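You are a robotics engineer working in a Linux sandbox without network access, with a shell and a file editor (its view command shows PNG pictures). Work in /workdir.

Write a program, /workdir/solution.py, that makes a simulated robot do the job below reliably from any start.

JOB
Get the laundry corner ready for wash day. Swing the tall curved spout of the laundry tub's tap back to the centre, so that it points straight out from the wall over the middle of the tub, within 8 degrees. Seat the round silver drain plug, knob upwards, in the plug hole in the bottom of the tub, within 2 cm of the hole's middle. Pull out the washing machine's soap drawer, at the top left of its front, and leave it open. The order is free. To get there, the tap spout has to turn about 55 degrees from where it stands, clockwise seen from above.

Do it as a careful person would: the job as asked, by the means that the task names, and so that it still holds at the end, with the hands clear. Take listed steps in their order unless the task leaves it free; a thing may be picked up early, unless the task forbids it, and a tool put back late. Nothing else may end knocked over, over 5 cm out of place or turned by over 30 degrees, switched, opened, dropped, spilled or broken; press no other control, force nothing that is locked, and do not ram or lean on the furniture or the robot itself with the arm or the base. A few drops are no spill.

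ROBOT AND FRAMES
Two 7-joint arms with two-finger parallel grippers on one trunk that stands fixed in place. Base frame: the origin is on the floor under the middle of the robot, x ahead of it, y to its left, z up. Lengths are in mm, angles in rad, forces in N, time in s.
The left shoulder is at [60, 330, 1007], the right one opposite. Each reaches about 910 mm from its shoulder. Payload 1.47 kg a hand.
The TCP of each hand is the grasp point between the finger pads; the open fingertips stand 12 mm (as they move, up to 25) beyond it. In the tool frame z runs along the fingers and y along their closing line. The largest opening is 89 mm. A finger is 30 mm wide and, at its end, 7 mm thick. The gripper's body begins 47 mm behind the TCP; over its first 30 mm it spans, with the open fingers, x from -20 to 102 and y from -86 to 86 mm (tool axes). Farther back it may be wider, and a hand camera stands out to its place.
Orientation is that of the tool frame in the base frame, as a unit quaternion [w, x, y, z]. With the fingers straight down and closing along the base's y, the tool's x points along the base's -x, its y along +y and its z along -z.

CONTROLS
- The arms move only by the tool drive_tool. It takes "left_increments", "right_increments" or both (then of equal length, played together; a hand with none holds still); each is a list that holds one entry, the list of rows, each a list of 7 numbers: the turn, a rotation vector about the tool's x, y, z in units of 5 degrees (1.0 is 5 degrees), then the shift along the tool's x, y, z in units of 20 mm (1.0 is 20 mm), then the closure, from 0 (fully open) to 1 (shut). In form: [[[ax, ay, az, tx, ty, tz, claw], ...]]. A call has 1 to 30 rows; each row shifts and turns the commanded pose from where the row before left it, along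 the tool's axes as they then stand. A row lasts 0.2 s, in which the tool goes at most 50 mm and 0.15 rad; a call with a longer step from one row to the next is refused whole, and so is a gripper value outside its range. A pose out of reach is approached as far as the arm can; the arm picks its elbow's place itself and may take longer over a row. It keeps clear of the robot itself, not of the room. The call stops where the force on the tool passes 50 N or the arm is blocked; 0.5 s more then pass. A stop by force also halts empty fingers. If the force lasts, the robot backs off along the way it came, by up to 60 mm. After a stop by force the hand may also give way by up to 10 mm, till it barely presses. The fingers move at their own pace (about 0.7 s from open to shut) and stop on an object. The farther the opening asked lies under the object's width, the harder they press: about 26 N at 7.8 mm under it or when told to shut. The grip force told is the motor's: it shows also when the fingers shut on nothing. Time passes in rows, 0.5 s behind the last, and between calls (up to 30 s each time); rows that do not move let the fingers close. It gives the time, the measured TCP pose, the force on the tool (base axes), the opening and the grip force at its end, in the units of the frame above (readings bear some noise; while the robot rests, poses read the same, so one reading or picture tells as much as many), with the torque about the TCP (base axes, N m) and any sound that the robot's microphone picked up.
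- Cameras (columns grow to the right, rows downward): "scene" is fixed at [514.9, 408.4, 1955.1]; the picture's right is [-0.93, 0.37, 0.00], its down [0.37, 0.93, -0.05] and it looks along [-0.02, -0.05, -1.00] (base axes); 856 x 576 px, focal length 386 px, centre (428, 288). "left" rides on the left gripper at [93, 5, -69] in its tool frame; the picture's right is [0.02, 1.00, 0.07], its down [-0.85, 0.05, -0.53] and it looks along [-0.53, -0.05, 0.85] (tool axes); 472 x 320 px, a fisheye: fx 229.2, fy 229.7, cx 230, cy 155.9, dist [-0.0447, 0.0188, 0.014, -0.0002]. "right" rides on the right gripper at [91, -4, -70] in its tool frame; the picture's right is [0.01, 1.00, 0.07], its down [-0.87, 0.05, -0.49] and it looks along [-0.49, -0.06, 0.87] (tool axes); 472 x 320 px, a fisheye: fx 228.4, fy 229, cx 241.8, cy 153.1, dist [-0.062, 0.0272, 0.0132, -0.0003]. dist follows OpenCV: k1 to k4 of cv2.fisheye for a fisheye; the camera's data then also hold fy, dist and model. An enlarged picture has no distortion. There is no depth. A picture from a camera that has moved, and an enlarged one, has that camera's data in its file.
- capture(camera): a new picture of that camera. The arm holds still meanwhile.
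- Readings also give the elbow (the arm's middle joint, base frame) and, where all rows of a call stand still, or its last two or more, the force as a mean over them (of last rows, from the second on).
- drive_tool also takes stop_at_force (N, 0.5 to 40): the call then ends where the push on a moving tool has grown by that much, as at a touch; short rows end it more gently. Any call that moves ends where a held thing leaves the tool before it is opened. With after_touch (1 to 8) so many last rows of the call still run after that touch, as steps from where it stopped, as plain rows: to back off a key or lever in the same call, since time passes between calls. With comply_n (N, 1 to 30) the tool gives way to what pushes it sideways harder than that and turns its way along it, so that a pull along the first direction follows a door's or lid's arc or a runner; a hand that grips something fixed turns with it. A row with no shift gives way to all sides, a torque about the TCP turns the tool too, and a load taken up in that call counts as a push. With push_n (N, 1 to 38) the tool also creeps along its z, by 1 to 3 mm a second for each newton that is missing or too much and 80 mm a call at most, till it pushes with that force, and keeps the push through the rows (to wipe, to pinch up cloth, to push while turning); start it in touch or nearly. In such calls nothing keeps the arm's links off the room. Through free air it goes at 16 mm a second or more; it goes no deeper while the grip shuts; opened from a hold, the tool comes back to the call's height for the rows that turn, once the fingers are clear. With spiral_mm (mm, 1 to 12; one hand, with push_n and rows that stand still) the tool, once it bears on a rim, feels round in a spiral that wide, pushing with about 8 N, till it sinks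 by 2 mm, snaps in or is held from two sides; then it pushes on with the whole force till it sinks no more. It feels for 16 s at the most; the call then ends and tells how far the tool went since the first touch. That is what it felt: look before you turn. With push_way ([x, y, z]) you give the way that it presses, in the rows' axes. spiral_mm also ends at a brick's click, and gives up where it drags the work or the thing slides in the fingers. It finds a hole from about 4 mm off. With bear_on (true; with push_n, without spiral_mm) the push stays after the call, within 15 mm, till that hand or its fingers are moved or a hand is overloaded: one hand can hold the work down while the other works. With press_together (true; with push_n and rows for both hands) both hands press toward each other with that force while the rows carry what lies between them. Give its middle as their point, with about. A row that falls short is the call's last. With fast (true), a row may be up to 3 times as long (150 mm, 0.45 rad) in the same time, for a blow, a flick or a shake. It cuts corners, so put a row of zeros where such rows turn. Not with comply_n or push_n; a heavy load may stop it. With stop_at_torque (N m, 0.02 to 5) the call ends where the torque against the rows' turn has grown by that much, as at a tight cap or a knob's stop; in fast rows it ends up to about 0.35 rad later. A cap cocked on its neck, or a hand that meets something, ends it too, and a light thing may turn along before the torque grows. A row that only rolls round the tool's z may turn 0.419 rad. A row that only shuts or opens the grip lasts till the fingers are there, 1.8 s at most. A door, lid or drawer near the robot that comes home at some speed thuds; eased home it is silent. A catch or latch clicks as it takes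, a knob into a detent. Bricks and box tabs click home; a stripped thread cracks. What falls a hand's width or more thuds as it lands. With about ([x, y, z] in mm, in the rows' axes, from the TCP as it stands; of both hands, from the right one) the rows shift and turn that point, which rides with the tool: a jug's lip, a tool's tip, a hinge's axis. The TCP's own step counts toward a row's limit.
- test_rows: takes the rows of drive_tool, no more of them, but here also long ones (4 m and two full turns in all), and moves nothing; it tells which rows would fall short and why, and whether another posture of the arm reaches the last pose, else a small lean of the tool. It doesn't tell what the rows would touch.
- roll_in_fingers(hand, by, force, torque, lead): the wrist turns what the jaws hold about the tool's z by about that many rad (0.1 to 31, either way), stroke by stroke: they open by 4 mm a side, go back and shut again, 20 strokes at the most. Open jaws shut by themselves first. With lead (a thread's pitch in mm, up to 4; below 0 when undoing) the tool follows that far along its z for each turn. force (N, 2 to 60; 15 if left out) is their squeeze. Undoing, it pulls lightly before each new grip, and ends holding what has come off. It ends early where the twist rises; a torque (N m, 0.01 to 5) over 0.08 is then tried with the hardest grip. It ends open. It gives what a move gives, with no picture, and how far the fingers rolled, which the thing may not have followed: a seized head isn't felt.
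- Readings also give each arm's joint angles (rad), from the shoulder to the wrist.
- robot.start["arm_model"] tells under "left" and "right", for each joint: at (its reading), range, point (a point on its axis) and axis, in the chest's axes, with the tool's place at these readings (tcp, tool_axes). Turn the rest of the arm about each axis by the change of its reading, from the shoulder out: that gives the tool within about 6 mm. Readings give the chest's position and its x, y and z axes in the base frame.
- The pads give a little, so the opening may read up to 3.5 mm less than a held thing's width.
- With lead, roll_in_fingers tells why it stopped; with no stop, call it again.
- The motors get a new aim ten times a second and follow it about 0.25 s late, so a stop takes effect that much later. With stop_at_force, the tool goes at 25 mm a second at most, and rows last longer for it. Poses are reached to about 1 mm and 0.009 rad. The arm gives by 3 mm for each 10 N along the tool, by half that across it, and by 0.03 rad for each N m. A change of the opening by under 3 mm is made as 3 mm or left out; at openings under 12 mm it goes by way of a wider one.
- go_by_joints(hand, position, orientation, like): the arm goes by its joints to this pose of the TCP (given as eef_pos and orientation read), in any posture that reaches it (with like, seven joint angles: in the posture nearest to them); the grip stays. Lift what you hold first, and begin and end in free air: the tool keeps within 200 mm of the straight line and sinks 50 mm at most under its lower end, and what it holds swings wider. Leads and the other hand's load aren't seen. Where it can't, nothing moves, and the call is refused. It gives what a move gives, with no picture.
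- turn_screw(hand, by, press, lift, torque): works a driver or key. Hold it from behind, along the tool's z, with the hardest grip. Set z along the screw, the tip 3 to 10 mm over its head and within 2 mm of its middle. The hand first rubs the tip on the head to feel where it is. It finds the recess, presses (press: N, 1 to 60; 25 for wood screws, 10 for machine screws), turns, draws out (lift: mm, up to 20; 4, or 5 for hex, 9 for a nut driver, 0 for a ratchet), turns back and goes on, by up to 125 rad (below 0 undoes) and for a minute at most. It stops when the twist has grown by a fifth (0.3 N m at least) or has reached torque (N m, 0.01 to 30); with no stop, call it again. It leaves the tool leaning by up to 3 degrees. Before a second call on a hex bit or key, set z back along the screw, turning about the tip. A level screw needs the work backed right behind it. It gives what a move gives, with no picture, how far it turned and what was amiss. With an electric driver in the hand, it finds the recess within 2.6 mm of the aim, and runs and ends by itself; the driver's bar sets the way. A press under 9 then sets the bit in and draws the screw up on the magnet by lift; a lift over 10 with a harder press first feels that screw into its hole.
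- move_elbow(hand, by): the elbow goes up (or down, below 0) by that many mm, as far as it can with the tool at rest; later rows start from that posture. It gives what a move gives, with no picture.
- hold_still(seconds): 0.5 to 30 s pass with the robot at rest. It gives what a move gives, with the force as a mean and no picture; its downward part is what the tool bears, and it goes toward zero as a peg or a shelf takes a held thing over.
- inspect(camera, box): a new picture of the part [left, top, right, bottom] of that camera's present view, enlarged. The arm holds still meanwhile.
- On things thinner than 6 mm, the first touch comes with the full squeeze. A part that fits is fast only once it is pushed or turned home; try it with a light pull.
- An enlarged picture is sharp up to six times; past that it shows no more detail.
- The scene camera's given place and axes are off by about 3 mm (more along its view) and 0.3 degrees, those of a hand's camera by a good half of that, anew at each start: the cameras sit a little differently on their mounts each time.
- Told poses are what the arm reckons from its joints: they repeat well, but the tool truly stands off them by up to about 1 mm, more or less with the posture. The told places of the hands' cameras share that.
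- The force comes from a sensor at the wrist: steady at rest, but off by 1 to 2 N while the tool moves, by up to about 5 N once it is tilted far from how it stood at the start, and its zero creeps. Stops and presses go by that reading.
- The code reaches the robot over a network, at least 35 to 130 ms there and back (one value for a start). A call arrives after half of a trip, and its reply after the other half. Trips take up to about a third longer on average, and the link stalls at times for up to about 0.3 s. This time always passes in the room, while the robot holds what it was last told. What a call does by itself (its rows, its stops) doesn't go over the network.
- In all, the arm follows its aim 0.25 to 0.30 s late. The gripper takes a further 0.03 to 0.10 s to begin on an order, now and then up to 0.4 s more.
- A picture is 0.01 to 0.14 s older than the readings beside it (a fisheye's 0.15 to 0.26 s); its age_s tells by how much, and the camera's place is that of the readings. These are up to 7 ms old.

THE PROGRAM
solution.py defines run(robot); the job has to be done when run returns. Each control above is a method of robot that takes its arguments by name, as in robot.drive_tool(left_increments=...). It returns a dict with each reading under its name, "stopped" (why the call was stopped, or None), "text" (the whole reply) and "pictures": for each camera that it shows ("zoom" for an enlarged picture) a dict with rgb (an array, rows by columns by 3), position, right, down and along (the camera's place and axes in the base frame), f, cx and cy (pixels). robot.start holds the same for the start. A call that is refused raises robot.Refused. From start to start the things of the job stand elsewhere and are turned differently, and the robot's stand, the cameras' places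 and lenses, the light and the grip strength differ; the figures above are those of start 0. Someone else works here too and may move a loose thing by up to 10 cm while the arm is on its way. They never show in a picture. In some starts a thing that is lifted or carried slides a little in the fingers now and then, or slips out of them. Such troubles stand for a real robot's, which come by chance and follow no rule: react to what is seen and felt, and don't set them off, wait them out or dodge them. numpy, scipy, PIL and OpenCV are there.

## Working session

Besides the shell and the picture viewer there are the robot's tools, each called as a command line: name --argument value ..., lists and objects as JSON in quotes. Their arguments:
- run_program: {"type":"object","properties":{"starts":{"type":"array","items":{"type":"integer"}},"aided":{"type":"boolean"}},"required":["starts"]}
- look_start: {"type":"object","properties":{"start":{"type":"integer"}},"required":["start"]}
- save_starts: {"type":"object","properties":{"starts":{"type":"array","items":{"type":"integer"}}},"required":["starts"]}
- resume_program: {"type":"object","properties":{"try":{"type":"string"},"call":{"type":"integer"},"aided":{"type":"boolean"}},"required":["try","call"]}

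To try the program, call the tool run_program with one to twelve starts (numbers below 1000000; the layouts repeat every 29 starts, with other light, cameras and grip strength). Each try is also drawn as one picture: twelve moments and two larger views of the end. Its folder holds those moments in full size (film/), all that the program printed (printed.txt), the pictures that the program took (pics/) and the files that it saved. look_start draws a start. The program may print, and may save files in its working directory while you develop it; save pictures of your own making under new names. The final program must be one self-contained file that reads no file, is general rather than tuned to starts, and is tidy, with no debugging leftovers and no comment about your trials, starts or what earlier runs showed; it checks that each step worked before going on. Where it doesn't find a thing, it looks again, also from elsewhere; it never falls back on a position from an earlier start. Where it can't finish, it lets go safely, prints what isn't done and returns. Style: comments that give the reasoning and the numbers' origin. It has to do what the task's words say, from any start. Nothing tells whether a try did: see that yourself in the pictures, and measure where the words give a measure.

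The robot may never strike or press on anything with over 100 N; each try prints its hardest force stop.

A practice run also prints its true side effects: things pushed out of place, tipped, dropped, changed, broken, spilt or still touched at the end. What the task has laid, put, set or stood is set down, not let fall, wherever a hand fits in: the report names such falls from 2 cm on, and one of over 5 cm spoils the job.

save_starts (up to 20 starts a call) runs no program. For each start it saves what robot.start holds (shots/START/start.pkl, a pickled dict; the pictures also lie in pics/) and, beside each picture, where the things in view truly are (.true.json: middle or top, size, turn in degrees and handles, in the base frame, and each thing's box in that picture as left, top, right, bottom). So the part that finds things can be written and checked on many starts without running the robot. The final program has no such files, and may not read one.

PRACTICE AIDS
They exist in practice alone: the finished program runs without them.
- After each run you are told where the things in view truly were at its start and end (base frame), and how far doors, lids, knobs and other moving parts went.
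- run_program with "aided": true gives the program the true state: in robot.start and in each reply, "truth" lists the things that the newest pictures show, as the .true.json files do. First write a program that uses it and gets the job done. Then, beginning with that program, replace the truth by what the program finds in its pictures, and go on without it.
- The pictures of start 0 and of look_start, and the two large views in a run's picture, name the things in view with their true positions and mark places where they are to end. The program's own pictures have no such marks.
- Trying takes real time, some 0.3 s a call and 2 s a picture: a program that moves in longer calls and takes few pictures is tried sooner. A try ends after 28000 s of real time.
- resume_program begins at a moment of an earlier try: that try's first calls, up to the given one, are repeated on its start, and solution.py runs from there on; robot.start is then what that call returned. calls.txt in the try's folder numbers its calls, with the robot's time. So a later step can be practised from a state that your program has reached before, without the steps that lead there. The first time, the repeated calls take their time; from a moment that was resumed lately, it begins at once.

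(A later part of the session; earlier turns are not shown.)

```bash
cd /workdir && wc -l src/*.py && cat src/a_head.py src/b_see.py
```

```text
   65 src/a_head.py
  246 src/b_see.py
  190 src/c_arm.py
  275 src/d_body.py
  100 src/e_find.py
  321 src/f_steps.py
 1197 total
"""Get the laundry corner ready: centre the tap's spout, seat the plug, pull out the soap drawer.

The tub and the washing machine are found by fitting their outlines to the pictures. That gives
the "corner frame": origin in the middle of the plug hole, x along the wall towards the machine,
y into the wall, z up. Spout, plug and drawer are each looked for just before they are handled,
and looked at again afterwards. The arms don't avoid the room by themselves, so every move is
first tried on a model of the arm and the furniture. Lengths are in mm.
"""
import itertools

import cv2
import numpy as np
from scipy.ndimage import map_coordinates
from scipy.optimize import least_squares
from scipy.spatial.distance import cdist
from scipy.spatial.transform import Rotation

X, Y, Z = np.eye(3)
HANDS = ("left", "right")
WIDE = 89                           # the jaws' largest opening

# Shapes of the things in the corner frame, triangulated from pictures of them.
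RIM_Z, RIM_WIDTH = 320, 9
TUB_HALF, TUB_FRONT, TUB_BACK = 278, -275, 208
WALL_Y, SIDE_WALL_X = 325, -425
DRAIN_RINGS = (20.4, 30.7, 45.0)    # the black gap's two edges, and the chrome ring's outside
TOP_Z = 300                         # the machine's top
TOP_LEFT, TOP_RIGHT, TOP_FRONT, TOP_BACK = 407, 1003, -272, 277
PIVOT = np.array([0.0, 272, 0])     # the spout's upright axis
SPOUT_REACH, SPOUT_BEND_Z, SPOUT_MOUTH_Z, TUBE_R = 190, 565, 520, 11
PANEL_X, PANEL_Z = (416, 624), (172, 270)     # the drawer's front panel
PANEL_Y, PANEL_THICK = -274, 21               # its face, when shut
LEDGE_X, LEDGE_Z, LEDGE_DEPTH = (461, 579), (193, 217), 24    # its handle, a level ledge
PLUG_R, PLUG_RIM_Z, KNOB_Z, KNOB_WIDTH = 34, 4, 23, 19.5


# ---------------------------------------------------------------- geometry

def unit(v):
    return v / (np.linalg.norm(v, axis=-1, keepdims=True) + 1e-12)


def turn(axis, degrees):
    return Rotation.from_rotvec(np.radians(degrees) * axis).as_matrix()


def bearing(v):
    return np.degrees(np.arctan2(v[1], v[0]))


class Frame:
    """An upright frame, given in the robot's base frame."""

    def __init__(self, x, y, z, yaw):
        self.numbers = np.array([x, y, z, yaw], float)
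        self.origin, self.axes = self.numbers[:3], turn(Z, yaw)
        self.matrix = np.r_[np.c_[self.axes, self.origin], [[0, 0, 0, 1]]]

    def to_base(self, points):
        return points @ self.axes.T + self.origin

    def from_base(self, points):
        return (points - self.origin) @ self.axes


# ---------------------------------------------------------------- outlines
# An outline is an array with a row for each point: its place (3), the edge's direction (3) and
# the direction in which the picture gets lighter across the edge (3; zero where either may be).

def line(a, b, light=0 * X, step=10):
    a, b = np.array(a, float), np.array(b, float)
    points = np.linspace(a, b, max(2, int(np.linalg.norm(b - a) / step)))
    return np.hstack([points, np.tile(np.r_[unit(b - a), light], (len(points), 1))])


def ring(radius, z=0, light_outside=0, count=48):
    angles = np.linspace(0, 2 * np.pi, count, endpoint=False)
    out = np.c_[np.cos(angles), np.sin(angles), 0 * angles]
    return np.hstack([radius * out + z * Z, np.cross(Z, out), light_outside * out])


def moved(outline, shift, axes=np.eye(3)):
    result = (outline.reshape(-1, 3) @ axes.T).reshape(-1, 9)
    result[:, :3] += shift
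    return result


def furniture_outline():
    """The machine's top and the tub's rim, both lighter than what lies beside them."""
    left, right, front, back = TOP_LEFT, TOP_RIGHT, TOP_FRONT, TOP_BACK
    edges = [line((left, front, TOP_Z), (left, back, TOP_Z), X),
             line((right, front, TOP_Z), (right, back, TOP_Z), -X),
             line((left, front, TOP_Z), (right, front, TOP_Z), Y),
             line((left, back, TOP_Z), (right, back, TOP_Z), -Y)]
    for inset, sign in ((0, 1), (RIM_WIDTH, -1)):
        x, y, corner = TUB_HALF - inset, TUB_FRONT + inset, 35    # the corners are rounded
        edges += [line((-x, y + corner, RIM_Z), (-x, TUB_BACK - corner, RIM_Z), sign * X),
                  line((x, y + corner, RIM_Z), (x, TUB_BACK - corner, RIM_Z), -sign * X),
                  line((corner - x, y, RIM_Z), (x - corner, y, RIM_Z), sign * Y)]
    return np.vstack(edges)


def spout_axis(angle):
    """Points along the middle of the spout; at angle 0 it points straight out from the wall."""
    r = SPOUT_REACH / 2
    bend = np.linspace(0, np.pi, 25)
    out = np.r_[np.zeros(8), r - r * np.cos(bend), np.full(4, 2 * r)]
    up = np.r_[np.linspace(420, SPOUT_BEND_Z, 9)[:-1], SPOUT_BEND_Z + r * np.sin(bend),
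               np.linspace(SPOUT_BEND_Z, SPOUT_MOUTH_Z, 5)[1:]]
    return PIVOT + np.outer(out, turn(Z, angle) @ -Y) + np.outer(up, Z)


def spout_outline(angle, eye):
    """Both sides of the spout's tube as they are seen from the eye."""
    middle = spout_axis(angle)
    along = unit(np.gradient(middle, axis=0))
    side = unit(np.cross(along, middle - eye))
    return np.vstack([np.hstack([middle + s * side, along, 0 * side]) for s in (TUBE_R, -TUBE_R)])


def drawer_outline(opening):
    """The edges of the drawer's panel and handle that show from in front and above."""
    (left, right), (bottom, top), (under, over) = PANEL_X, PANEL_Z, LEDGE_Z
    face = PANEL_Y - opening
    tip, back = face - LEDGE_DEPTH, face + PANEL_THICK - 2      # the back edge is rounded off
    edges = [line((left, back, top), (right, back, top), step=6)]
    edges += [line((x, face, bottom), (x, face, top), step=3) for x in PANEL_X]
    edges += [line((LEDGE_X[0], y, z), (LEDGE_X[1], y, z), step=4)
              for y, z in ((face, over), (tip, over), (tip, under))]
    edges += [line((x, tip, over), (x, y, z), step=2)
              for x in LEDGE_X for y, z in ((face, over), (tip, under))]
    return np.vstack(edges)


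FURNITURE = furniture_outline()
DRAIN = np.vstack([ring(DRAIN_RINGS[0], 0, -1, 24), ring(DRAIN_RINGS[1], 0, 1, 24)])
DISC, KNOB = ring(PLUG_R, PLUG_RIM_Z), ring(KNOB_WIDTH / 2, KNOB_Z)


# ---------------------------------------------------------------- seeing

COLOURED = 0.22     # a saturation above that of tinted greys, and under that of shaded plastic


class View:
    """A picture, with its camera's place and axes expressed in a given frame."""

    def __init__(self, picture, frame):
        self.picture, self.frame = picture, frame
        self.eye = frame.from_base(np.array(picture["position"], float))
        self.axes = np.array([picture[k] for k in ("right", "down", "along")]) @ frame.axes
        self.rgb = np.asarray(picture["rgb"], np.float32)
        # Slopes of the logarithm don't depend on how bright the light is.
        grey = cv2.GaussianBlur(np.log(self.rgb.mean(axis=2) + 15), (0, 0), 0.8)
        self.slopes = np.gradient(grey)[::-1]

    def pixels(self, points):
        p = self.picture
        x, y, z = np.moveaxis((points - self.eye) @ self.axes.T, -1, 0)
        if p.get("model") == "fisheye":
            r = np.hypot(x, y) + 1e-9
            a = np.arctan2(r, z)
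            scale = a * (1 + sum(k * a ** (2 * i + 2) for i, k in enumerate(p["dist"]))) / r
        else:
            scale = 1 / np.maximum(z, 1)
        # The picture's centre is counted from a pixel's corner, an array index from its middle.
        return np.stack([p["cx"] + p["f"] * x * scale,
                         p["cy"] + p.get("fy", p["f"]) * y * scale], axis=-1) - 0.5

    def plan(self, low, high, z, step):
        """The level plane at height z as if seen from above, and the places of its pixels."""
        x, y = np.meshgrid(np.arange(low[0], high[0], step), np.arange(low[1], high[1], step))
        places = np.dstack([x, y, np.full(x.shape, float(z))])
        shrink = step * self.picture["f"] / np.linalg.norm(places.mean(axis=(0, 1)) - self.eye)
        source = cv2.GaussianBlur(self.rgb, (0, 0), max(0.5, shrink / 2))
        return cv2.remap(source, self.pixels(places).astype(np.float32), None,
                         cv2.INTER_LINEAR, borderValue=(np.nan,) * 3), places

    def _trace(self, outline):
        """An outline's pixels, their normals (towards the light side) and which have such a side."""
        at = self.pixels(outline[:, :3])
        along = unit(self.pixels(outline[:, :3] + outline[:, 3:6]) - at)
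        normal = along[:, ::-1] * [1, -1]
        light = ((self.pixels(outline[:, :3] + outline[:, 6:]) - at) * normal).sum(axis=1)
        return at, np.where(light[:, None] < 0, -normal, normal), outline[:, 6:].any(axis=1)

    def _slope(self, at):
        return np.stack([map_coordinates(s, [at[..., 1], at[..., 0]], order=1)
                         for s in self.slopes], axis=-1)

    def match(self, outline, play, faint=0.015):
        """How well edges follow the outline: 1 if all along, about 0 on clutter or on nothing.

        The outline may shift by play mm across the view; the best shift is given as well.
        Slopes under faint, which is about the grain's, hardly count.
        """
        _, normal, sided = self._trace(outline)
        shifts = np.array(list(itertools.product(range(-play, play + 1), repeat=2))) @ self.axes[:2]
        slope = self._slope(self.pixels(outline[:, :3] + shifts[:, None]))
        across, whole = (slope * normal).sum(axis=2), (slope ** 2).sum(axis=2)
        agree = (2 * across ** 2 - whole) / (whole + faint ** 2)
        support = np.where(sided & (across < 0), -abs(agree), agree).mean(axis=1)
        return support.max(), shifts[support.argmax()]

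    def support(self, outline, play=0, **more):
        return self.match(outline, play, **more)[0]

    def fit(self, outline_of, numbers, reaches=(6, 3, 2)):
        """Change the numbers until outline_of(numbers) lies on the edges within reach (pixels)."""
        numbers = first = np.array(numbers, float)
        for reach in reaches:
            at, normal, sided = self._trace(outline_of(numbers))
            offsets = np.linspace(-reach, reach, 41)
            probes = at[:, None] + offsets[:, None] * normal[:, None]
            across = (self._slope(probes) * normal[:, None]).sum(axis=2)
            across = np.where(sided[:, None], across, abs(across))
            best = across.argmax(axis=1)
            seen = (across.max(axis=1) > 0.008) & (best > 0) & (best < len(offsets) - 1)
            edge = probes[np.arange(len(best)), best]

            def misfit(n):
                # The faint pull towards the first guess holds what the edges leave open.
                off = ((self.pixels(outline_of(n)[:, :3]) - edge) * normal).sum(axis=1)
                return np.r_[off[seen], 0.02 * (n - first)]

            numbers = least_squares(misfit, numbers, loss="cauchy", f_scale=reach / 4).x
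        return numbers

    def search(self, outlines, low, high, z, step, count):
        """Slide level outlines over a plane; gives the best matches as (outline's index, place)."""
        image, places = self.plan(low, high, z, step)
        gy, gx = np.nan_to_num(np.gradient(np.log(image.mean(axis=2) + 15)))
        # Doubling the slope's angle makes both senses of an edge count alike.
        field = (gx + 1j * gy) ** 2 / (gx ** 2 + gy ** 2 + 0.02 ** 2)
        field = np.dstack([field.real, field.imag]).astype(np.float32)
        found = []
        for index, outline in enumerate(outlines):
            cells = np.round(outline[:, :2] / step).astype(int)
            half = abs(cells).max()
            across = -(outline[:, 3] + 1j * outline[:, 4]) ** 2 / len(outline)
            stamp = np.zeros((2 * half + 1, 2 * half + 1, 2), np.float32)
            np.add.at(stamp, (cells[:, 1] + half, cells[:, 0] + half),
                      np.c_[across.real, across.imag])
            padded = np.pad(field, ((half, half), (half, half), (0, 0)))
            match = cv2.matchTemplate(padded, stamp, cv2.TM_CCORR)
            peaks = match == cv2.dilate(match, np.ones((9, 9)))
            values, spots = match[peaks], places[peaks]
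            found += [(values[i], index, spots[i]) for i in np.argsort(-values)[:count]]
        return [entry[1:] for entry in sorted(found, key=lambda entry: -entry[0])[:count]]


def coloured(image):
    """Which pixels aren't grey, once the colour cast (that of the median pixel) is taken out."""
    seen = image[np.isfinite(image[..., 0])] + 10       # the offset calms the grain in the dark
    even = (image + 10) / (np.median(unit(seen), axis=0) if len(seen) else 1)
    return 1 - even.min(axis=2) / even.max(axis=2) > COLOURED


def fit_corner(picture, guess):
    """The corner frame as this picture shows it, and how well the picture supports it."""
    view = View(picture, Frame(0, 0, 0, 0))

    def outline_of(n):
        return moved(np.vstack([FURNITURE, DRAIN]), n[:3], turn(Z, n[3]))

    numbers = view.fit(outline_of, guess, (8, 5, 3, 2))
    return Frame(*numbers), view.support(outline_of(numbers))


def find_corner(picture):
    """Search all places within the arms' reach, and all headings, for the tub and the machine."""
    height = 850    # a washing machine's standard height; the fit then finds the true one
    yaws = np.arange(-180, 180, 2.0)
    middle = FURNITURE[:, :3].mean(axis=0) * [1, 1, 0] + TOP_Z * Z
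    outlines = [moved(moved(FURNITURE, -middle), 0, turn(Z, yaw)) for yaw in yaws]
    view = View(picture, Frame(0, 0, 0, 0))
    fits = [fit_corner(picture, [*(place - turn(Z, yaws[i]) @ middle), yaws[i]])
            for i, place in view.search(outlines, (-700, -1400), (1500, 1400), height, 10, 6)]
    return max(fits, key=lambda fit: fit[1])


def best_of(view, outline_of, values, least, play=0):
    """The value whose outline the picture supports best, or None if that is less than least."""
    support = np.array([view.support(outline_of(value), play) for value in values])
    DBG("best", values[support.argmax()], support.max(), support[abs(values - values[support.argmax()]) > 6].max())
    return values[support.argmax()] if support.max() >= least else None


def plug_in(view, low, high, floor):
    """Where the plug stands, knob upwards, on this part of a level surface; None if nowhere."""
    image, places = view.plan(low, high, floor + PLUG_RIM_Z, 3)
    colour, found, best = coloured(image), None, 0
    for _, rough in view.search([DISC], low, high, floor + PLUG_RIM_Z, 1.5, 8):
        if colour[np.linalg.norm(places - rough, axis=2) < PLUG_R].mean() > 0.2:
            continue
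        # Disc and knob together settle the place; the camera's distance may be 8 mm off.
        sight = unit(rough - view.eye)
        starts = [rough - PLUG_RIM_Z * Z + further * sight for further in range(-8, 9, 4)]
        matches = [(*view.match(moved(np.r_[DISC, KNOB], start), 9), start) for start in starts]
        support, shift, start = max(matches, key=lambda match: match[0])
        place = start + shift
        disc, knob = (view.support(moved(part, place), 1) for part in (DISC, KNOB))
        # The drain is round and shiny too, but a plug hides the black ring where it covers it.
        covered = DRAIN[np.linalg.norm(DRAIN[:, :2] - place[:2], axis=1) < PLUG_R]
        bare = len(covered) > 12 and view.support(covered, 6, faint=0.08) > 0.7
        DBG("  plug?", place, disc, knob, len(covered) and view.support(covered, 6, faint=0.08)) if support > max(best, 0.3) else (0)
        if support > best and disc > 0.4 and knob > 0.3 and not bare:
            found, best = place + sight * (floor - place[2]) / sight[2], support
    return found
```

```bash
cd /workdir && cat src/c_arm.py src/d_body.py
```

```text
# ---------------------------------------------------------------- the arms and the room

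# Balls that cover the left arm's silhouette (the right one is its mirror image), with all
# joints at zero: link, x, y, z from the shoulder, radius.
ARM_BALLS = np.array([
    (0, 0, 0, -225, 63), (0, 0, 0, -150, 50), (1, 0, 0, -85, 48), (1, 0, -75, -70, 50),
    (1, 0, -75, 0, 50), (2, 0, 5, 0, 52), (2, 0, 0, 70, 48), (2, 0, 0, 130, 48),
    (3, 10, -20, 200, 46), (3, 35, -20, 255, 44), (3, 52, 0, 293, 48), (4, 52, 85, 293, 50),
    (4, 15, 90, 335, 44), (4, -22, 85, 378, 48), (4, -25, 20, 378, 48), (4, -25, 0, 385, 46),
    (4, -25, 0, 430, 44), (5, -25, 0, 480, 44), (5, -25, 25, 530, 38), (5, -25, 60, 580, 36),
    (5, -25, 60, 635, 42), (6, -25, 0, 635, 44), (6, -60, -10, 628, 44), (6, -98, 0, 618, 46),
    (6, -101, 0, 670, 42)], float)
# The same for the hand, in the tool frame: flange, body, camera and, last, the fingers.
HAND_BALLS = np.array([
    (0, 0, -165, 40), (0, 0, -130, 38), (0, 28, -92, 28), (0, -28, -92, 28), (0, 55, -60, 24),
    (0, -55, -60, 24), (50, 0, -97, 16), (93, 0, -74, 24),
    (0, 62, -35, 24), (0, -62, -35, 24), (0, 45, 3, 20), (0, -45, 3, 20), (0, 0, 8, 20)], float)
FINGER_BALLS = 5
FINGERTIP, FINGER_HALF = 24, 15     # beyond the TCP when nearly shut; half a finger's width
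# The arm picks its own elbow, so its links get more room than the hand, whose place is exact.
ARM_ROOM, HAND_ROOM = 15, 6
STRETCHED = 0.45    # the elbow's angle is 0.40 at full stretch; below that it bends backwards

WALLS = 25          # the tub's sides lean in by this much towards its floor
ROOM_BOXES = np.array([
    [(-900, WALL_Y, -600), (2000, 900, 2000)],
    [(-900, -2000, -600), (SIDE_WALL_X, 900, 2000)],
    [(1110, -2000, -600), (2000, 900, 2000)],                       # counter and shelves
    [(450, -20, 1055), (2000, 900, 2000)],                          # wall cabinet
    [(SIDE_WALL_X, -740, 730), (-335, -410, 1000)],                 # fuse box
    [(SIDE_WALL_X, -370, -600), (-360, -325, 950)],                 # broom
    [(810, 230, 300), (930, WALL_Y, 580)],                          # the machine's water valve
    [(-95, 240, RIM_Z), (95, WALL_Y, 450)],                         # hot and cold taps
    [(TOP_LEFT, TOP_FRONT, -600), (TOP_RIGHT, TOP_BACK, TOP_Z)],
    [(470, -330, -400), (980, TOP_FRONT, 115)],                     # its door
    [(670, -305, 195), (740, TOP_FRONT, 260)],                      # its dial
    [(-TUB_HALF, TUB_FRONT, -600), (TUB_HALF, WALL_Y, 0)],          # the tub's floor and sides
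    [(-TUB_HALF, TUB_FRONT, 0), (WALLS - TUB_HALF, WALL_Y, RIM_Z)],
    [(TUB_HALF - WALLS, TUB_FRONT, 0), (TUB_HALF, WALL_Y, RIM_Z)],
    [(-TUB_HALF, TUB_FRONT, 0), (TUB_HALF, TUB_FRONT + WALLS, RIM_Z / 2)],
    [(-TUB_HALF, TUB_FRONT, 0), (TUB_HALF, TUB_FRONT + WALLS / 2, RIM_Z)],
    [(-TUB_HALF, TUB_BACK - WALLS, 0), (TUB_HALF, WALL_Y, RIM_Z)]], float)
TRUNK_BOXES = np.array([[(-130, -465, 700), (165, 465, 740)],       # base frame: plate, column
                        [(-110, -110, 0), (110, 110, 700)],
                        [(-125, -25, 740), (-75, 25, 2000)]], float)    # and mast


def box_distance(points, boxes):
    nearest = np.inf
    for low, high in boxes:
        gap = np.maximum(np.maximum(low - points, points - high), 0)
        nearest = np.minimum(nearest, np.einsum("...i,...i", gap, gap))
    return np.sqrt(nearest)


def ball_distance(points, balls):
    flat = (cdist(points.reshape(-1, 3), balls[:, :3]) - balls[:, 3]).min(axis=1)
    return flat.reshape(points.shape[:-1])


def pose(position, z, x):
    """A tool pose as a 4 x 4 matrix, from where the fingers point (z) and the camera's side (x)."""
    z = unit(z)
    x = unit(x - z * (x @ z))
    matrix = np.eye(4)
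    matrix[:3] = np.c_[x, np.cross(z, x), z, position]
    return matrix


def shifted(tool, by):
    result = tool.copy()
    result[:3, 3] += by
    return result


def backed(tool, distance):
    return shifted(tool, -distance * tool[:3, 2])


def turned(tool, about, degrees):
    """The pose turned round the upright through a point."""
    result = tool.copy()
    result[:3] = turn(Z, degrees) @ shifted(tool, -about)[:3]
    return shifted(result, about)


def between(a, b, count):
    """Evenly spaced poses after a, up to b."""
    twist = Rotation.from_matrix(a[:3, :3].T @ b[:3, :3]).as_rotvec()
    shares = np.arange(1, count + 1)[:, None] / count
    poses = np.tile(a, (count, 1, 1))
    poses[:, :3, :3] = a[:3, :3] @ Rotation.from_rotvec(shares * twist).as_matrix()
    poses[:, :3, 3] += shares * (b - a)[:3, 3]
    return list(poses)


def finely(poses, step, angle):
    """The way through these poses, without the first, in steps of at most so many mm and rad."""
    way = []
    for a, b in zip(poses, poses[1:]):
        twist = Rotation.from_matrix(a[:3, :3].T @ b[:3, :3]).magnitude()
        way += between(a, b, int(max(np.linalg.norm((b - a)[:3, 3]) / step, twist / angle)) + 1)
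    return way


class Arm:
    """One arm's kinematics in the base frame, for many postures (rows of joint angles) at once."""

    def __init__(self, start, hand):
        model, chest = start["arm_model"][hand], np.array(start["chest position"])
        self.low, self.high = np.array(model["range"]).T
        self.low[3] = STRETCHED
        self.points, self.axes = np.array(model["point"]) + chest, unit(np.array(model["axis"]))
        x, _, z = np.array(model["tool_axes"])
        self.tool = pose(np.array(model["tcp"]) + chest, z, x)
        # Turning every joint back by its reading gives the arm with all joints at zero.
        links, points, axes = self.links(-np.array([model["at"]]))
        self.points, self.axes, self.tool = points[0], axes[0], links[0, 7] @ self.tool
        self.shoulder = self.points[0]
        mirror = [1, 1 if hand == "left" else -1, 1]
        self.centres = np.vstack([self.shoulder + ARM_BALLS[:, 1:4] * mirror,
                                  HAND_BALLS[:, :3] @ self.tool[:3, :3].T + self.tool[:3, 3]])
        self.owners = np.r_[ARM_BALLS[:, 0], np.full(len(HAND_BALLS), 7)].astype(int)
        self.radii = np.r_[ARM_BALLS[:, 4], HAND_BALLS[:, 3]]

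    def links(self, q):
        """How each link has moved from zero, and each joint's point and axis."""
        links = np.tile(np.eye(4), (len(q), 8, 1, 1))
        for i, (point, axis) in enumerate(zip(self.points, self.axes)):
            cross, angle = np.cross(np.eye(3), axis), q[:, i, None, None]
            change = np.sin(angle) * cross + (1 - np.cos(angle)) * (cross @ cross)
            links[:, i + 1, :3, :3] += change
            links[:, i + 1, :3, 3] -= change @ point
            links[:, i + 1] = links[:, i] @ links[:, i + 1]
        turns = links[:, :7, :3, :3]
        return (links, np.einsum("njab,jb->nja", turns, self.points) + links[:, :7, :3, 3],
                np.einsum("njab,jb->nja", turns, self.axes))

    def tools(self, q):
        return self.links(q)[0][:, 7] @ self.tool

    def balls(self, q):
        links = self.links(q)[0][:, self.owners]
        return np.einsum("njab,jb->nja", links[..., :3, :3], self.centres) + links[..., :3, 3]

    def elbow_up(self, q):
        """1 with the elbow right above the line from shoulder to wrist, 0 beside it, -1 under it."""
        points = self.links(q)[1] - self.shoulder
        return (unit(np.cross(points[:, 3], points[:, 5])) * unit(np.cross(Z, points[:, 5]))).sum(1)

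    def apart(self, a, b):
        """By how much two postures differ at the most, anywhere along the arm."""
        return np.linalg.norm(np.subtract(*self.balls(np.array([a, b]))), axis=1).max()

    def hops(self, a, b):
        """A straight joint move, cut into pieces that go_by_joints will keep to."""
        tools = self.tools(np.linspace(a, b, 15))
        places = tools[:, :3, 3]
        stray = np.linalg.norm(places - np.linspace(places[0], places[-1], 15), axis=1).max()
        sag = places[[0, -1], 2].min() - places[:, 2].min()
        # It allows 200 and 50 mm for these two. It may also settle for the posture that is
        # nearest to the present one, so that must not be far from the one asked.
        nearest = self.reach(a[None], tools[-1:], 20)[0][0]
        if abs(b - a).max() < 0.2 or stray < 150 and sag < 35 and self.apart(nearest, b) < 60:
            return [b]
        return self.hops(a, (a + b) / 2) + self.hops((a + b) / 2, b)

    def reach(self, q, goals, rounds):
        """Postures near q with the tool at the goals (damped least squares), and which got there."""
        lever = 250     # mm that weigh as much as a radian: about the hand's length
        for remaining in range(rounds, -1, -1):
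            links, points, axes = self.links(q)
            tools = links[:, 7] @ self.tool
            twist = goals[:, :3, :3] @ tools[:, :3, :3].transpose(0, 2, 1)
            sine = (twist - twist.transpose(0, 2, 1))[:, [2, 0, 1], [1, 2, 0]]
            angle = np.arctan2(np.linalg.norm(sine, axis=1), np.einsum("nii->n", twist) - 1)
            error = np.hstack([(goals - tools)[:, :3, 3] / lever, unit(sine) * angle[:, None]])
            if not remaining:
                return q, np.linalg.norm(error, axis=1) < 1 / lever
            rates = np.dstack([np.cross(axes, tools[:, None, :3, 3] - points) / lever, axes])
            square = rates.transpose(0, 2, 1) @ rates + 1e-3 * np.eye(6)
            step = (rates @ np.linalg.solve(square, error[..., None]))[..., 0]
            step /= np.maximum(1, 2 * abs(step).max(axis=1, keepdims=True))
            q = np.clip(q + step, self.low, self.high)


class Trouble(Exception):
    """A step can't go on as planned."""


def other(hand):
    return "right" if hand == "left" else "left"


class Body:
    """The robot with its newest readings, moved and looking in the corner frame."""

    def __init__(self, robot):
        self.robot, self.readings = robot, dict(robot.start)
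        self.arms = {hand: Arm(robot.start, hand) for hand in HANDS}
        self.frame = self.scene_frame = Frame(0, 0, 0, 0)
        self.closure = dict.fromkeys(HANDS, 0.0)
        self.rest = {hand: self.joints(hand) for hand in HANDS}
        self.first_tool = {hand: self.tool(hand) for hand in HANDS}
        self.commanded = dict(self.first_tool)      # base frame; rows count from these poses
        self.first_view = {camera: View(picture, self.frame)
                           for camera, picture in robot.start["pictures"].items()}
        self.random = np.random.default_rng(0)
        # What can change in the room, kept up to date by the steps.
        self.spout, self.drawer, self.loose = 0.0, 0.0, np.zeros((0, 4))

    def joints(self, hand):
        return np.array(self.readings[hand + "_joint angles"], float)

    def width(self, hand):
        return self.readings[hand + "_width"]

    def shoulder(self, hand):
        return self.frame.from_base(self.arms[hand].shoulder)

    def tool(self, hand):
        x, _, z = Rotation.from_quat(np.roll(self.readings[hand + "_orientation"], -1)).as_matrix().T
        return np.linalg.inv(self.frame.matrix) @ pose(self.readings[hand + "_eef_pos"], z, x)

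    # ---- planning

    def spare_room(self, hand, q, at_work=False):
        """For each posture, how much more room the arm has than it needs.

        At work the fingers may touch things, and the other arm will be in its resting posture.
        """
        arm, idle = self.arms[hand], other(hand)
        idle_q = self.rest[idle] if at_work else self.joints(idle)
        used = slice(2, -FINGER_BALLS if at_work else None)     # the first two balls never move
        everything = arm.balls(q)
        centres, radii, owners = everything[:, used], arm.radii[used], arm.owners[used]
        here = self.frame.from_base(centres)
        drawer = [[(PANEL_X[0], PANEL_Y - self.drawer, PANEL_Z[0]),
                   (PANEL_X[1], PANEL_Y, PANEL_Z[1])]]
        spout = spout_axis(self.spout)[::2]
        other_arm = self.frame.from_base(self.arms[idle].balls(idle_q[None])[0])
        balls = np.vstack([self.loose, np.c_[spout, np.full(len(spout), TUBE_R + 3)],
                           np.c_[other_arm, arm.radii + ARM_ROOM]])
        room = np.minimum(box_distance(here, np.vstack([ROOM_BOXES, drawer])),
                          ball_distance(here, balls))
        # The robot swerves near its own parts, so they get a wider berth.
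        room = np.minimum(room, box_distance(centres, TRUNK_BOXES) - 10)
        inner, outer = arm.owners <= 2, owners >= 5
        gaps = np.linalg.norm(centres[:, outer, None] - everything[:, None, inner], axis=3)
        room[:, outer] = np.minimum(room[:, outer], (gaps - arm.radii[inner]).min(axis=2) - 10)
        return (room - radii - np.where(owners == 7, HAND_ROOM, ARM_ROOM)).min(axis=1)

    def rehearse(self, hand, q, ways):
        """Follow each way from its posture: a merit for each, -inf where that can't be done."""
        arm, goals = self.arms[hand], self.frame.matrix @ ways
        alive, worst = np.arange(len(q)), np.full((len(q), 3), np.inf)
        for k in range(ways.shape[1]):
            after, there = arm.reach(q, goals[alive, k], 6)
            room = self.spare_room(hand, after, at_work=True)
            play = np.minimum(after - arm.low, arm.high - after)
            play[:, 3] += 0.1       # STRETCHED is no stop
            jump = abs(after - q).max(axis=1)
            worst[alive] = np.minimum(worst[alive], np.c_[room, play.min(axis=1), -jump])
            good = there & (room > 0) & (play.min(axis=1) > 0.08) & (jump < 0.8)
            q, alive = after[good], alive[good]
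            if not len(alive):
                break
        # Room counts up to 35 mm and play in the joints up to 0.5 rad; fast joints count against.
        merit = np.full(len(ways), -np.inf)
        merit[alive] = np.minimum(worst[alive], [35, 0.5, 0]) @ [1, 40, 20]
        return merit

    def options(self, hand, ways, costs=0, seeds=8):
        """The ways (equally long lists of poses) that the arm can follow, best first.

        Each is given as (index of the way, posture to begin it in, merit).
        """
        arm, now, ways = self.arms[hand], self.joints(hand), np.array(ways)
        costs = np.broadcast_to(costs, len(ways))
        index = np.repeat(np.arange(len(ways)), seeds)
        first = self.frame.matrix @ ways[index, 0]
        # Seeds: the present posture, and elbow-up ones that face the goal, with any wrist.
        q = self.random.uniform([-0.8, 0, -1.2, 0.8, -2.5, -1, -2.5],
                                [0.8, 1.2, 1.2, 2.2, 2.5, 2, 2.5], (len(index), 7))
        q[1::2, 2::2] *= 0.2
        q[:, 0] += np.radians(bearing((first[:, :3, 3] - arm.shoulder).T)) * arm.axes[0, 2]
        q[::seeds] = now
        q, there = arm.reach(q, first, 45)
        there &= arm.elbow_up(q) > 0.1      # go_by_joints shuns postures with the elbow down
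        q, index = q[there], index[there]
        if not len(q):
            return []
        merit = self.rehearse(hand, q, ways[index]) - costs[index]
        merit -= 3 * np.linalg.norm((q - now) * [1, 1, 1, 1, 1, 1, 0.5], axis=1)
        return [(index[i], q[i], merit[i]) for i in np.argsort(-merit) if np.isfinite(merit[i])]

    def route(self, hand, goal):
        """Postures with free straight joint moves between them, from here to the goal, or None."""
        arm, ends = self.arms[hand], np.array([self.joints(hand), goal])
        at_ends = self.spare_room(hand, ends) - 3

        def free(a, b, margin=25):
            # Travel keeps a margin more room than work does, but for the last of the way to it.
            q = np.linspace(a, b, int(abs(b - a).max() / 0.04) + 2)
            wanted = np.minimum(margin, (at_ends + 1.6 * margin * cdist(q, ends)).min(axis=1))
            return (self.spare_room(hand, q) >= wanted).all()

        def straightened(stops):
            for _ in range(150):
                i = self.random.integers(1, len(stops) - 1)
                before, stop, after = stops[i - 1:i + 2]
                nearer = stop + ((before + after) / 2 - stop) * self.random.random(7) ** 3
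                if len(stops) > 3 and free(before, after):
                    del stops[i]
                elif free(before, nearer, 35) and free(nearer, after, 35):
                    stops[i] = nearer
            return stops[1:]

        if free(*ends):
            return [goal]
        # Two trees grow from the ends towards ever wilder postures until they see each other.
        trees = [[[ends[0]]], [[ends[1]]]]
        for attempt in range(1500):
            mine, theirs = trees[attempt % 2], trees[1 - attempt % 2]
            aim = ends[0] + self.random.random(7) * (ends[1] - ends[0])
            aim = np.clip(self.random.normal(aim, attempt / 600), arm.low + 0.1, arm.high - 0.1)
            branch = min(mine, key=lambda b: np.linalg.norm(b[-1] - aim))
            if free(branch[-1], aim):
                mine.append(branch + [aim])
                facing = min(theirs, key=lambda b: np.linalg.norm(b[-1] - aim))
                if free(aim, facing[-1]):
                    return straightened((mine[-1] + facing[::-1])[::-1 if attempt % 2 else 1])
        return None

    # ---- moving

    def _note(self, hand, reply, way):
        """Take in the reply to a move along a way, and keep track of the commanded pose."""
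        self.readings.update(reply)
        measured, self.commanded[hand] = self.frame.matrix @ self.tool(hand), way[-1]
        if "on the row's line" in reply["text"]:
            self.commanded[hand] = min(finely(way, 0.3, 0.01),
                                       key=lambda p: np.linalg.norm((p - measured)[:3, 3]))
        elif reply["stopped"] or "now the measured" in reply["text"]:
            self.commanded[hand] = measured
        return reply["stopped"]

    def _hop(self, hand, goal):
        """One call of go_by_joints; tells whether the arm came close to the posture asked."""
        tool = self.arms[hand].tools(goal[None])[0]
        quaternion = np.roll(Rotation.from_matrix(tool[:3, :3]).as_quat(), 1)
        try:
            reply = self.robot.go_by_joints(hand=hand, position=tool[:3, 3].tolist(),
                                            orientation=quaternion.tolist(), like=goal.tolist())
        except self.robot.Refused:
            return False
        if self._note(hand, reply, [self.commanded[hand], tool]):
            raise Trouble(f"the {hand} arm was stopped on its way ({reply['stopped']})")
        return self.is_at(hand, goal)

    def is_at(self, hand, q):
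        return self.arms[hand].apart(self.joints(hand), q) < ARM_ROOM

    def travel(self, hand, goal):
        """Go to a posture through free air, planning anew if the arm strays; tells if it got there."""
        for _ in range(4):
            stops = None if self.is_at(hand, goal) else self.route(hand, goal)
            if stops is None:
                break
            legs = zip([self.joints(hand), *stops], stops)
            if all(self._hop(hand, q) for a, b in legs for q in self.arms[hand].hops(a, b)):
                break
        return self.is_at(hand, goal)

    def park(self, hand):
        if not self.travel(hand, self.rest[hand]):
            raise Trouble(f"the {hand} arm finds no clear way to its rest")

    def choose_rest(self, hand):
        """Find a folded posture, as far round to the arm's own side as there is room, and take it."""
        ahead, outwards = self.frame.axes.T @ X, 1 if hand == "left" else -1
        styles = list(itertools.product(range(0, 76, 15), range(-135, 136, 45)))
        ways = [[pose(self.shoulder(hand) + 320 * turn(Z, outwards * side) @ ahead + 200 * Z, -Z,
                      turn(Z, outwards * side + roll) @ ahead)] for side, roll in styles]
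        for _, q, _ in self.options(hand, ways, [-side / 3 for side, _ in styles], 3)[:6]:
            if self.travel(hand, q):
                break
        self.rest[hand] = self.joints(hand)

    def begin(self, hand, options):
        """Go to the beginning of the best option that can be got to, and tell its way's index."""
        self.park(other(hand))
        for index, q, _ in options[:6]:
            if self.travel(hand, q):
                return index
        raise Trouble(f"the {hand} arm finds no clear way there")

    def follow(self, hand, poses, step=30, **feel):
        """Drive the tool through the poses, step mm a row; gives why it was stopped, or None."""
        way = finely([self.commanded[hand], *(self.frame.matrix @ poses)], step,
                     min(0.14, step / 200))
        for part in (way[i:i + 30] for i in range(0, len(way), 30)):
            rows = []
            for a, b in zip([self.commanded[hand], *part], part):
                change = np.linalg.inv(a) @ b
                twist = Rotation.from_matrix(change[:3, :3]).as_rotvec(degrees=True)
                rows.append(np.r_[twist / 5, change[:3, 3] / 20, self.closure[hand]].tolist())
            reply = self.robot.drive_tool(**{hand + "_increments": [rows]}, **feel)
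            if self._note(hand, reply, [self.commanded[hand], *part]):
                return reply["stopped"]
            if np.linalg.norm(reply[hand + "_eef_pos"] - part[-1][:3, 3]) > 25:
                return "it fell short"
        return None

    def move(self, hand, poses, step=30):
        """Like follow, for ways on which nothing should be met."""
        stopped = self.follow(hand, poses, step)
        if stopped:
            raise Trouble(f"the {hand} hand was stopped ({stopped})")

    def touch(self, hand, goal):
        """Creep towards the goal until something is felt: 4 N, twice the sensor's error."""
        return self.follow(hand, [goal], 2.5, stop_at_force=4)

    def grip(self, hand, opening):
        """Set the jaws' opening (0 to squeeze) and tell the width that they come to."""
        self.closure[hand] = max(0.0, 1 - opening / WIDE)
        rows = [[0] * 6 + [self.closure[hand]]] * 3     # the fingers may begin 0.5 s late
        reply = self.robot.drive_tool(**{hand + "_increments": [rows]})
        self._note(hand, reply, [self.commanded[hand]])
        return self.width(hand)

    # ---- looking

    def look(self, camera, points):
        """An enlarged picture of the part of a camera's view that holds these points."""
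        points, view = self.frame.to_base(points), self.first_view[camera]
        if camera in HANDS:     # take the points along with the hand to where its first view was
            back = self.first_tool[camera] @ np.linalg.inv(self.frame.matrix @ self.tool(camera))
            points = points @ back[:3, :3].T + back[:3, 3]
        pixels, size = view.pixels(points), np.array(view.rgb.shape[1::-1])
        half = np.minimum(np.maximum(1.05 * np.ptp(pixels, axis=0), size[1] / 6), size) / 2
        middle = np.clip((pixels.min(axis=0) + pixels.max(axis=0)) / 2, half, size - half)
        box = np.r_[middle - half, middle + half].round().astype(int).tolist()
        # The scene camera's own error drops out in the frame that was fitted to its picture.
        return View(self.robot.inspect(camera=camera, box=box)["pictures"]["zoom"],
                    self.frame if camera in HANDS else self.scene_frame)

    def aim(self, hand, target, eye):
        """Bring the hand's camera to the eye, facing the target; False if it can't get there."""
        camera = (np.linalg.inv(self.first_tool[hand]) @ np.r_[self.first_view[hand].eye, 1])[:3]
        sight = pose(camera, turn(Y, -15) @ Z, X)   # this line of sight passes clear of the fingers
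        ways = [[pose(eye, target - eye, turn(Z, roll) @ X) @ np.linalg.inv(sight)]
                for roll in range(15, 360, 30)]
        self.park(other(hand))
        postures = [q for _, q, _ in self.options(hand, ways) if self.spare_room(hand, q[None]) > 10]
        return any(self.travel(hand, q) for q in postures[:3])

    def views(self, points, stations):
        """Pictures of the points from one station (camera, eye) after another, as they are asked for."""
        for camera, eye in stations:
            if camera == "scene" or self.aim(camera, points.mean(axis=0), np.array(eye, float)):
                yield self.look(camera, points)
```

```bash
cd /workdir && cat src/e_find.py
```

```text
# ---------------------------------------------------------------- finding the things

SCENE = ("scene", None)
# Where the plug can lie: the surface's corners and height, and hand-camera stations over it.
SURFACES = [((TOP_LEFT - 20, TOP_FRONT - 20), (TOP_RIGHT + 20, TOP_BACK + 20), TOP_Z,
             [("right", (700, -250, 700)), ("left", (480, -150, 700))]),
            ((-TUB_HALF, TUB_FRONT), (TUB_HALF, TUB_BACK), 0,
             [("left", (0, -100, 480)), ("left", (100, -200, 560))])]


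def block(low, high):
    return np.array(list(itertools.product(*zip(low, high))), float)


def survey(body):
    """Set the corner frame: roughly from afar, then on the plug hole as seen from close by."""
    # Until the walls are known the arms stay put, so "elsewhere" is the other cameras.
    fresh = (body.robot.capture(camera=c)["pictures"][c] for c in ("scene", *HANDS))
    for picture in itertools.chain([body.first_view["scene"].picture], fresh):
        frame, support = find_corner(picture)
        DBG("corner", frame.numbers, support)
        if support > 0.4:       # the arms may hide half of the outline
            break
    else:
        raise Trouble("the tub and the washing machine are not to be seen")
    body.frame = body.scene_frame = frame
    # Resting arms keep out of the scene camera's view of the plug hole.
    sight = np.linspace(0 * Z, frame.from_base(body.first_view["scene"].eye), 25)
    body.loose = np.c_[sight, np.full(len(sight), 2 * PLUG_R)]
    for hand in ("right", "left"):
        body.choose_rest(hand)
    body.loose = np.zeros((0, 4))
    find_spout(body)
    stations = [("left", eye) for eye in ((0, -30, 300), (0, -100, 380), (60, -160, 480))]
    for view in body.views(block((-65, -65, 0), (65, 65, 0)), stations):
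        (_, place), = view.search([DRAIN], (-70, -70), (70, 70), 0, 1.5, 1)
        place = view.fit(lambda n: moved(DRAIN, n), place)
        DBG("drain", body.frame.to_base(place), view.support(moved(DRAIN, place)))
        if view.support(moved(DRAIN, place)) > 0.6 and np.linalg.norm(place) < 35:
            body.frame = Frame(*frame.to_base(place), frame.numbers[3])
            return
    raise Trouble("the plug hole is not to be seen")


def find_spout(body):
    for hand in HANDS:
        body.park(hand)
    angles = np.arange(-75, 75, 0.5)
    sweep = np.vstack([spout_axis(angle) + up * Z for angle in angles[::20] for up in (-20, 30)])
    for view in body.views(sweep, [SCENE, ("left", (0, -220, 720)), ("left", (150, -250, 650))]):
        angle = best_of(view, lambda a: spout_outline(a, view.eye), angles, 0.45, play=5)
        if angle is not None:
            body.spout = angle
            return angle
    raise Trouble("the spout is not to be seen")


def find_drawer(body):
    x, y, z = np.mean(LEDGE_X), PANEL_Y - max(body.drawer, 20), LEDGE_Z[1]
    stations = [(hand, (x, y - out, z + up)) for hand in ("right", "left")
                for out, up in ((130, 200), (90, 260), (60, 340))]
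    for view in body.views(block((x - 120, y - 70, z - 30), (x + 120, PANEL_Y, z + 70)), stations):
        opening = best_of(view, drawer_outline, np.arange(-12, 215), 0.42, play=1)
        if opening is not None:
            body.drawer = opening
            return opening
    raise Trouble("the drawer is not to be seen")


def note_loose_things(body, view):
    """The coloured things on the machine's top, as balls piled up to a cup's height (85 mm)."""
    image, places = view.plan((TOP_LEFT + 15, TOP_FRONT + 15), (TOP_RIGHT - 15, TOP_BACK - 15),
                              TOP_Z + 40, 15)
    things = places[coloured(image)]
    body.loose = np.vstack([np.c_[things + up * Z, np.full(len(things), 18)] for up in (-5, 28)])


def find_plug(body):
    """Look on the machine and in the tub: with the scene camera, then with the hands'."""
    for hand in HANDS:
        body.park(hand)
    for by_hand in (False, True):
        for low, high, floor, stations in SURFACES:
            area = block((*low, floor), (*high, floor))
            for view in body.views(area, stations if by_hand else [SCENE]):
                if floor == TOP_Z:
                    note_loose_things(body, view)
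                plug = plug_in(view, low, high, floor)
                if plug is not None:
                    return plug
    raise Trouble("no upright plug is to be seen on the machine or in the tub")


def plug_close_up(body, hand, near):
    """Where the plug under the hand is now; None if it isn't within 25 mm of where it should be."""
    reach = PLUG_R + 25
    view = body.look(hand, moved(ring(reach), near)[:, :3])
    return plug_in(view, near[:2] - reach, near[:2] + reach, near[2])
```

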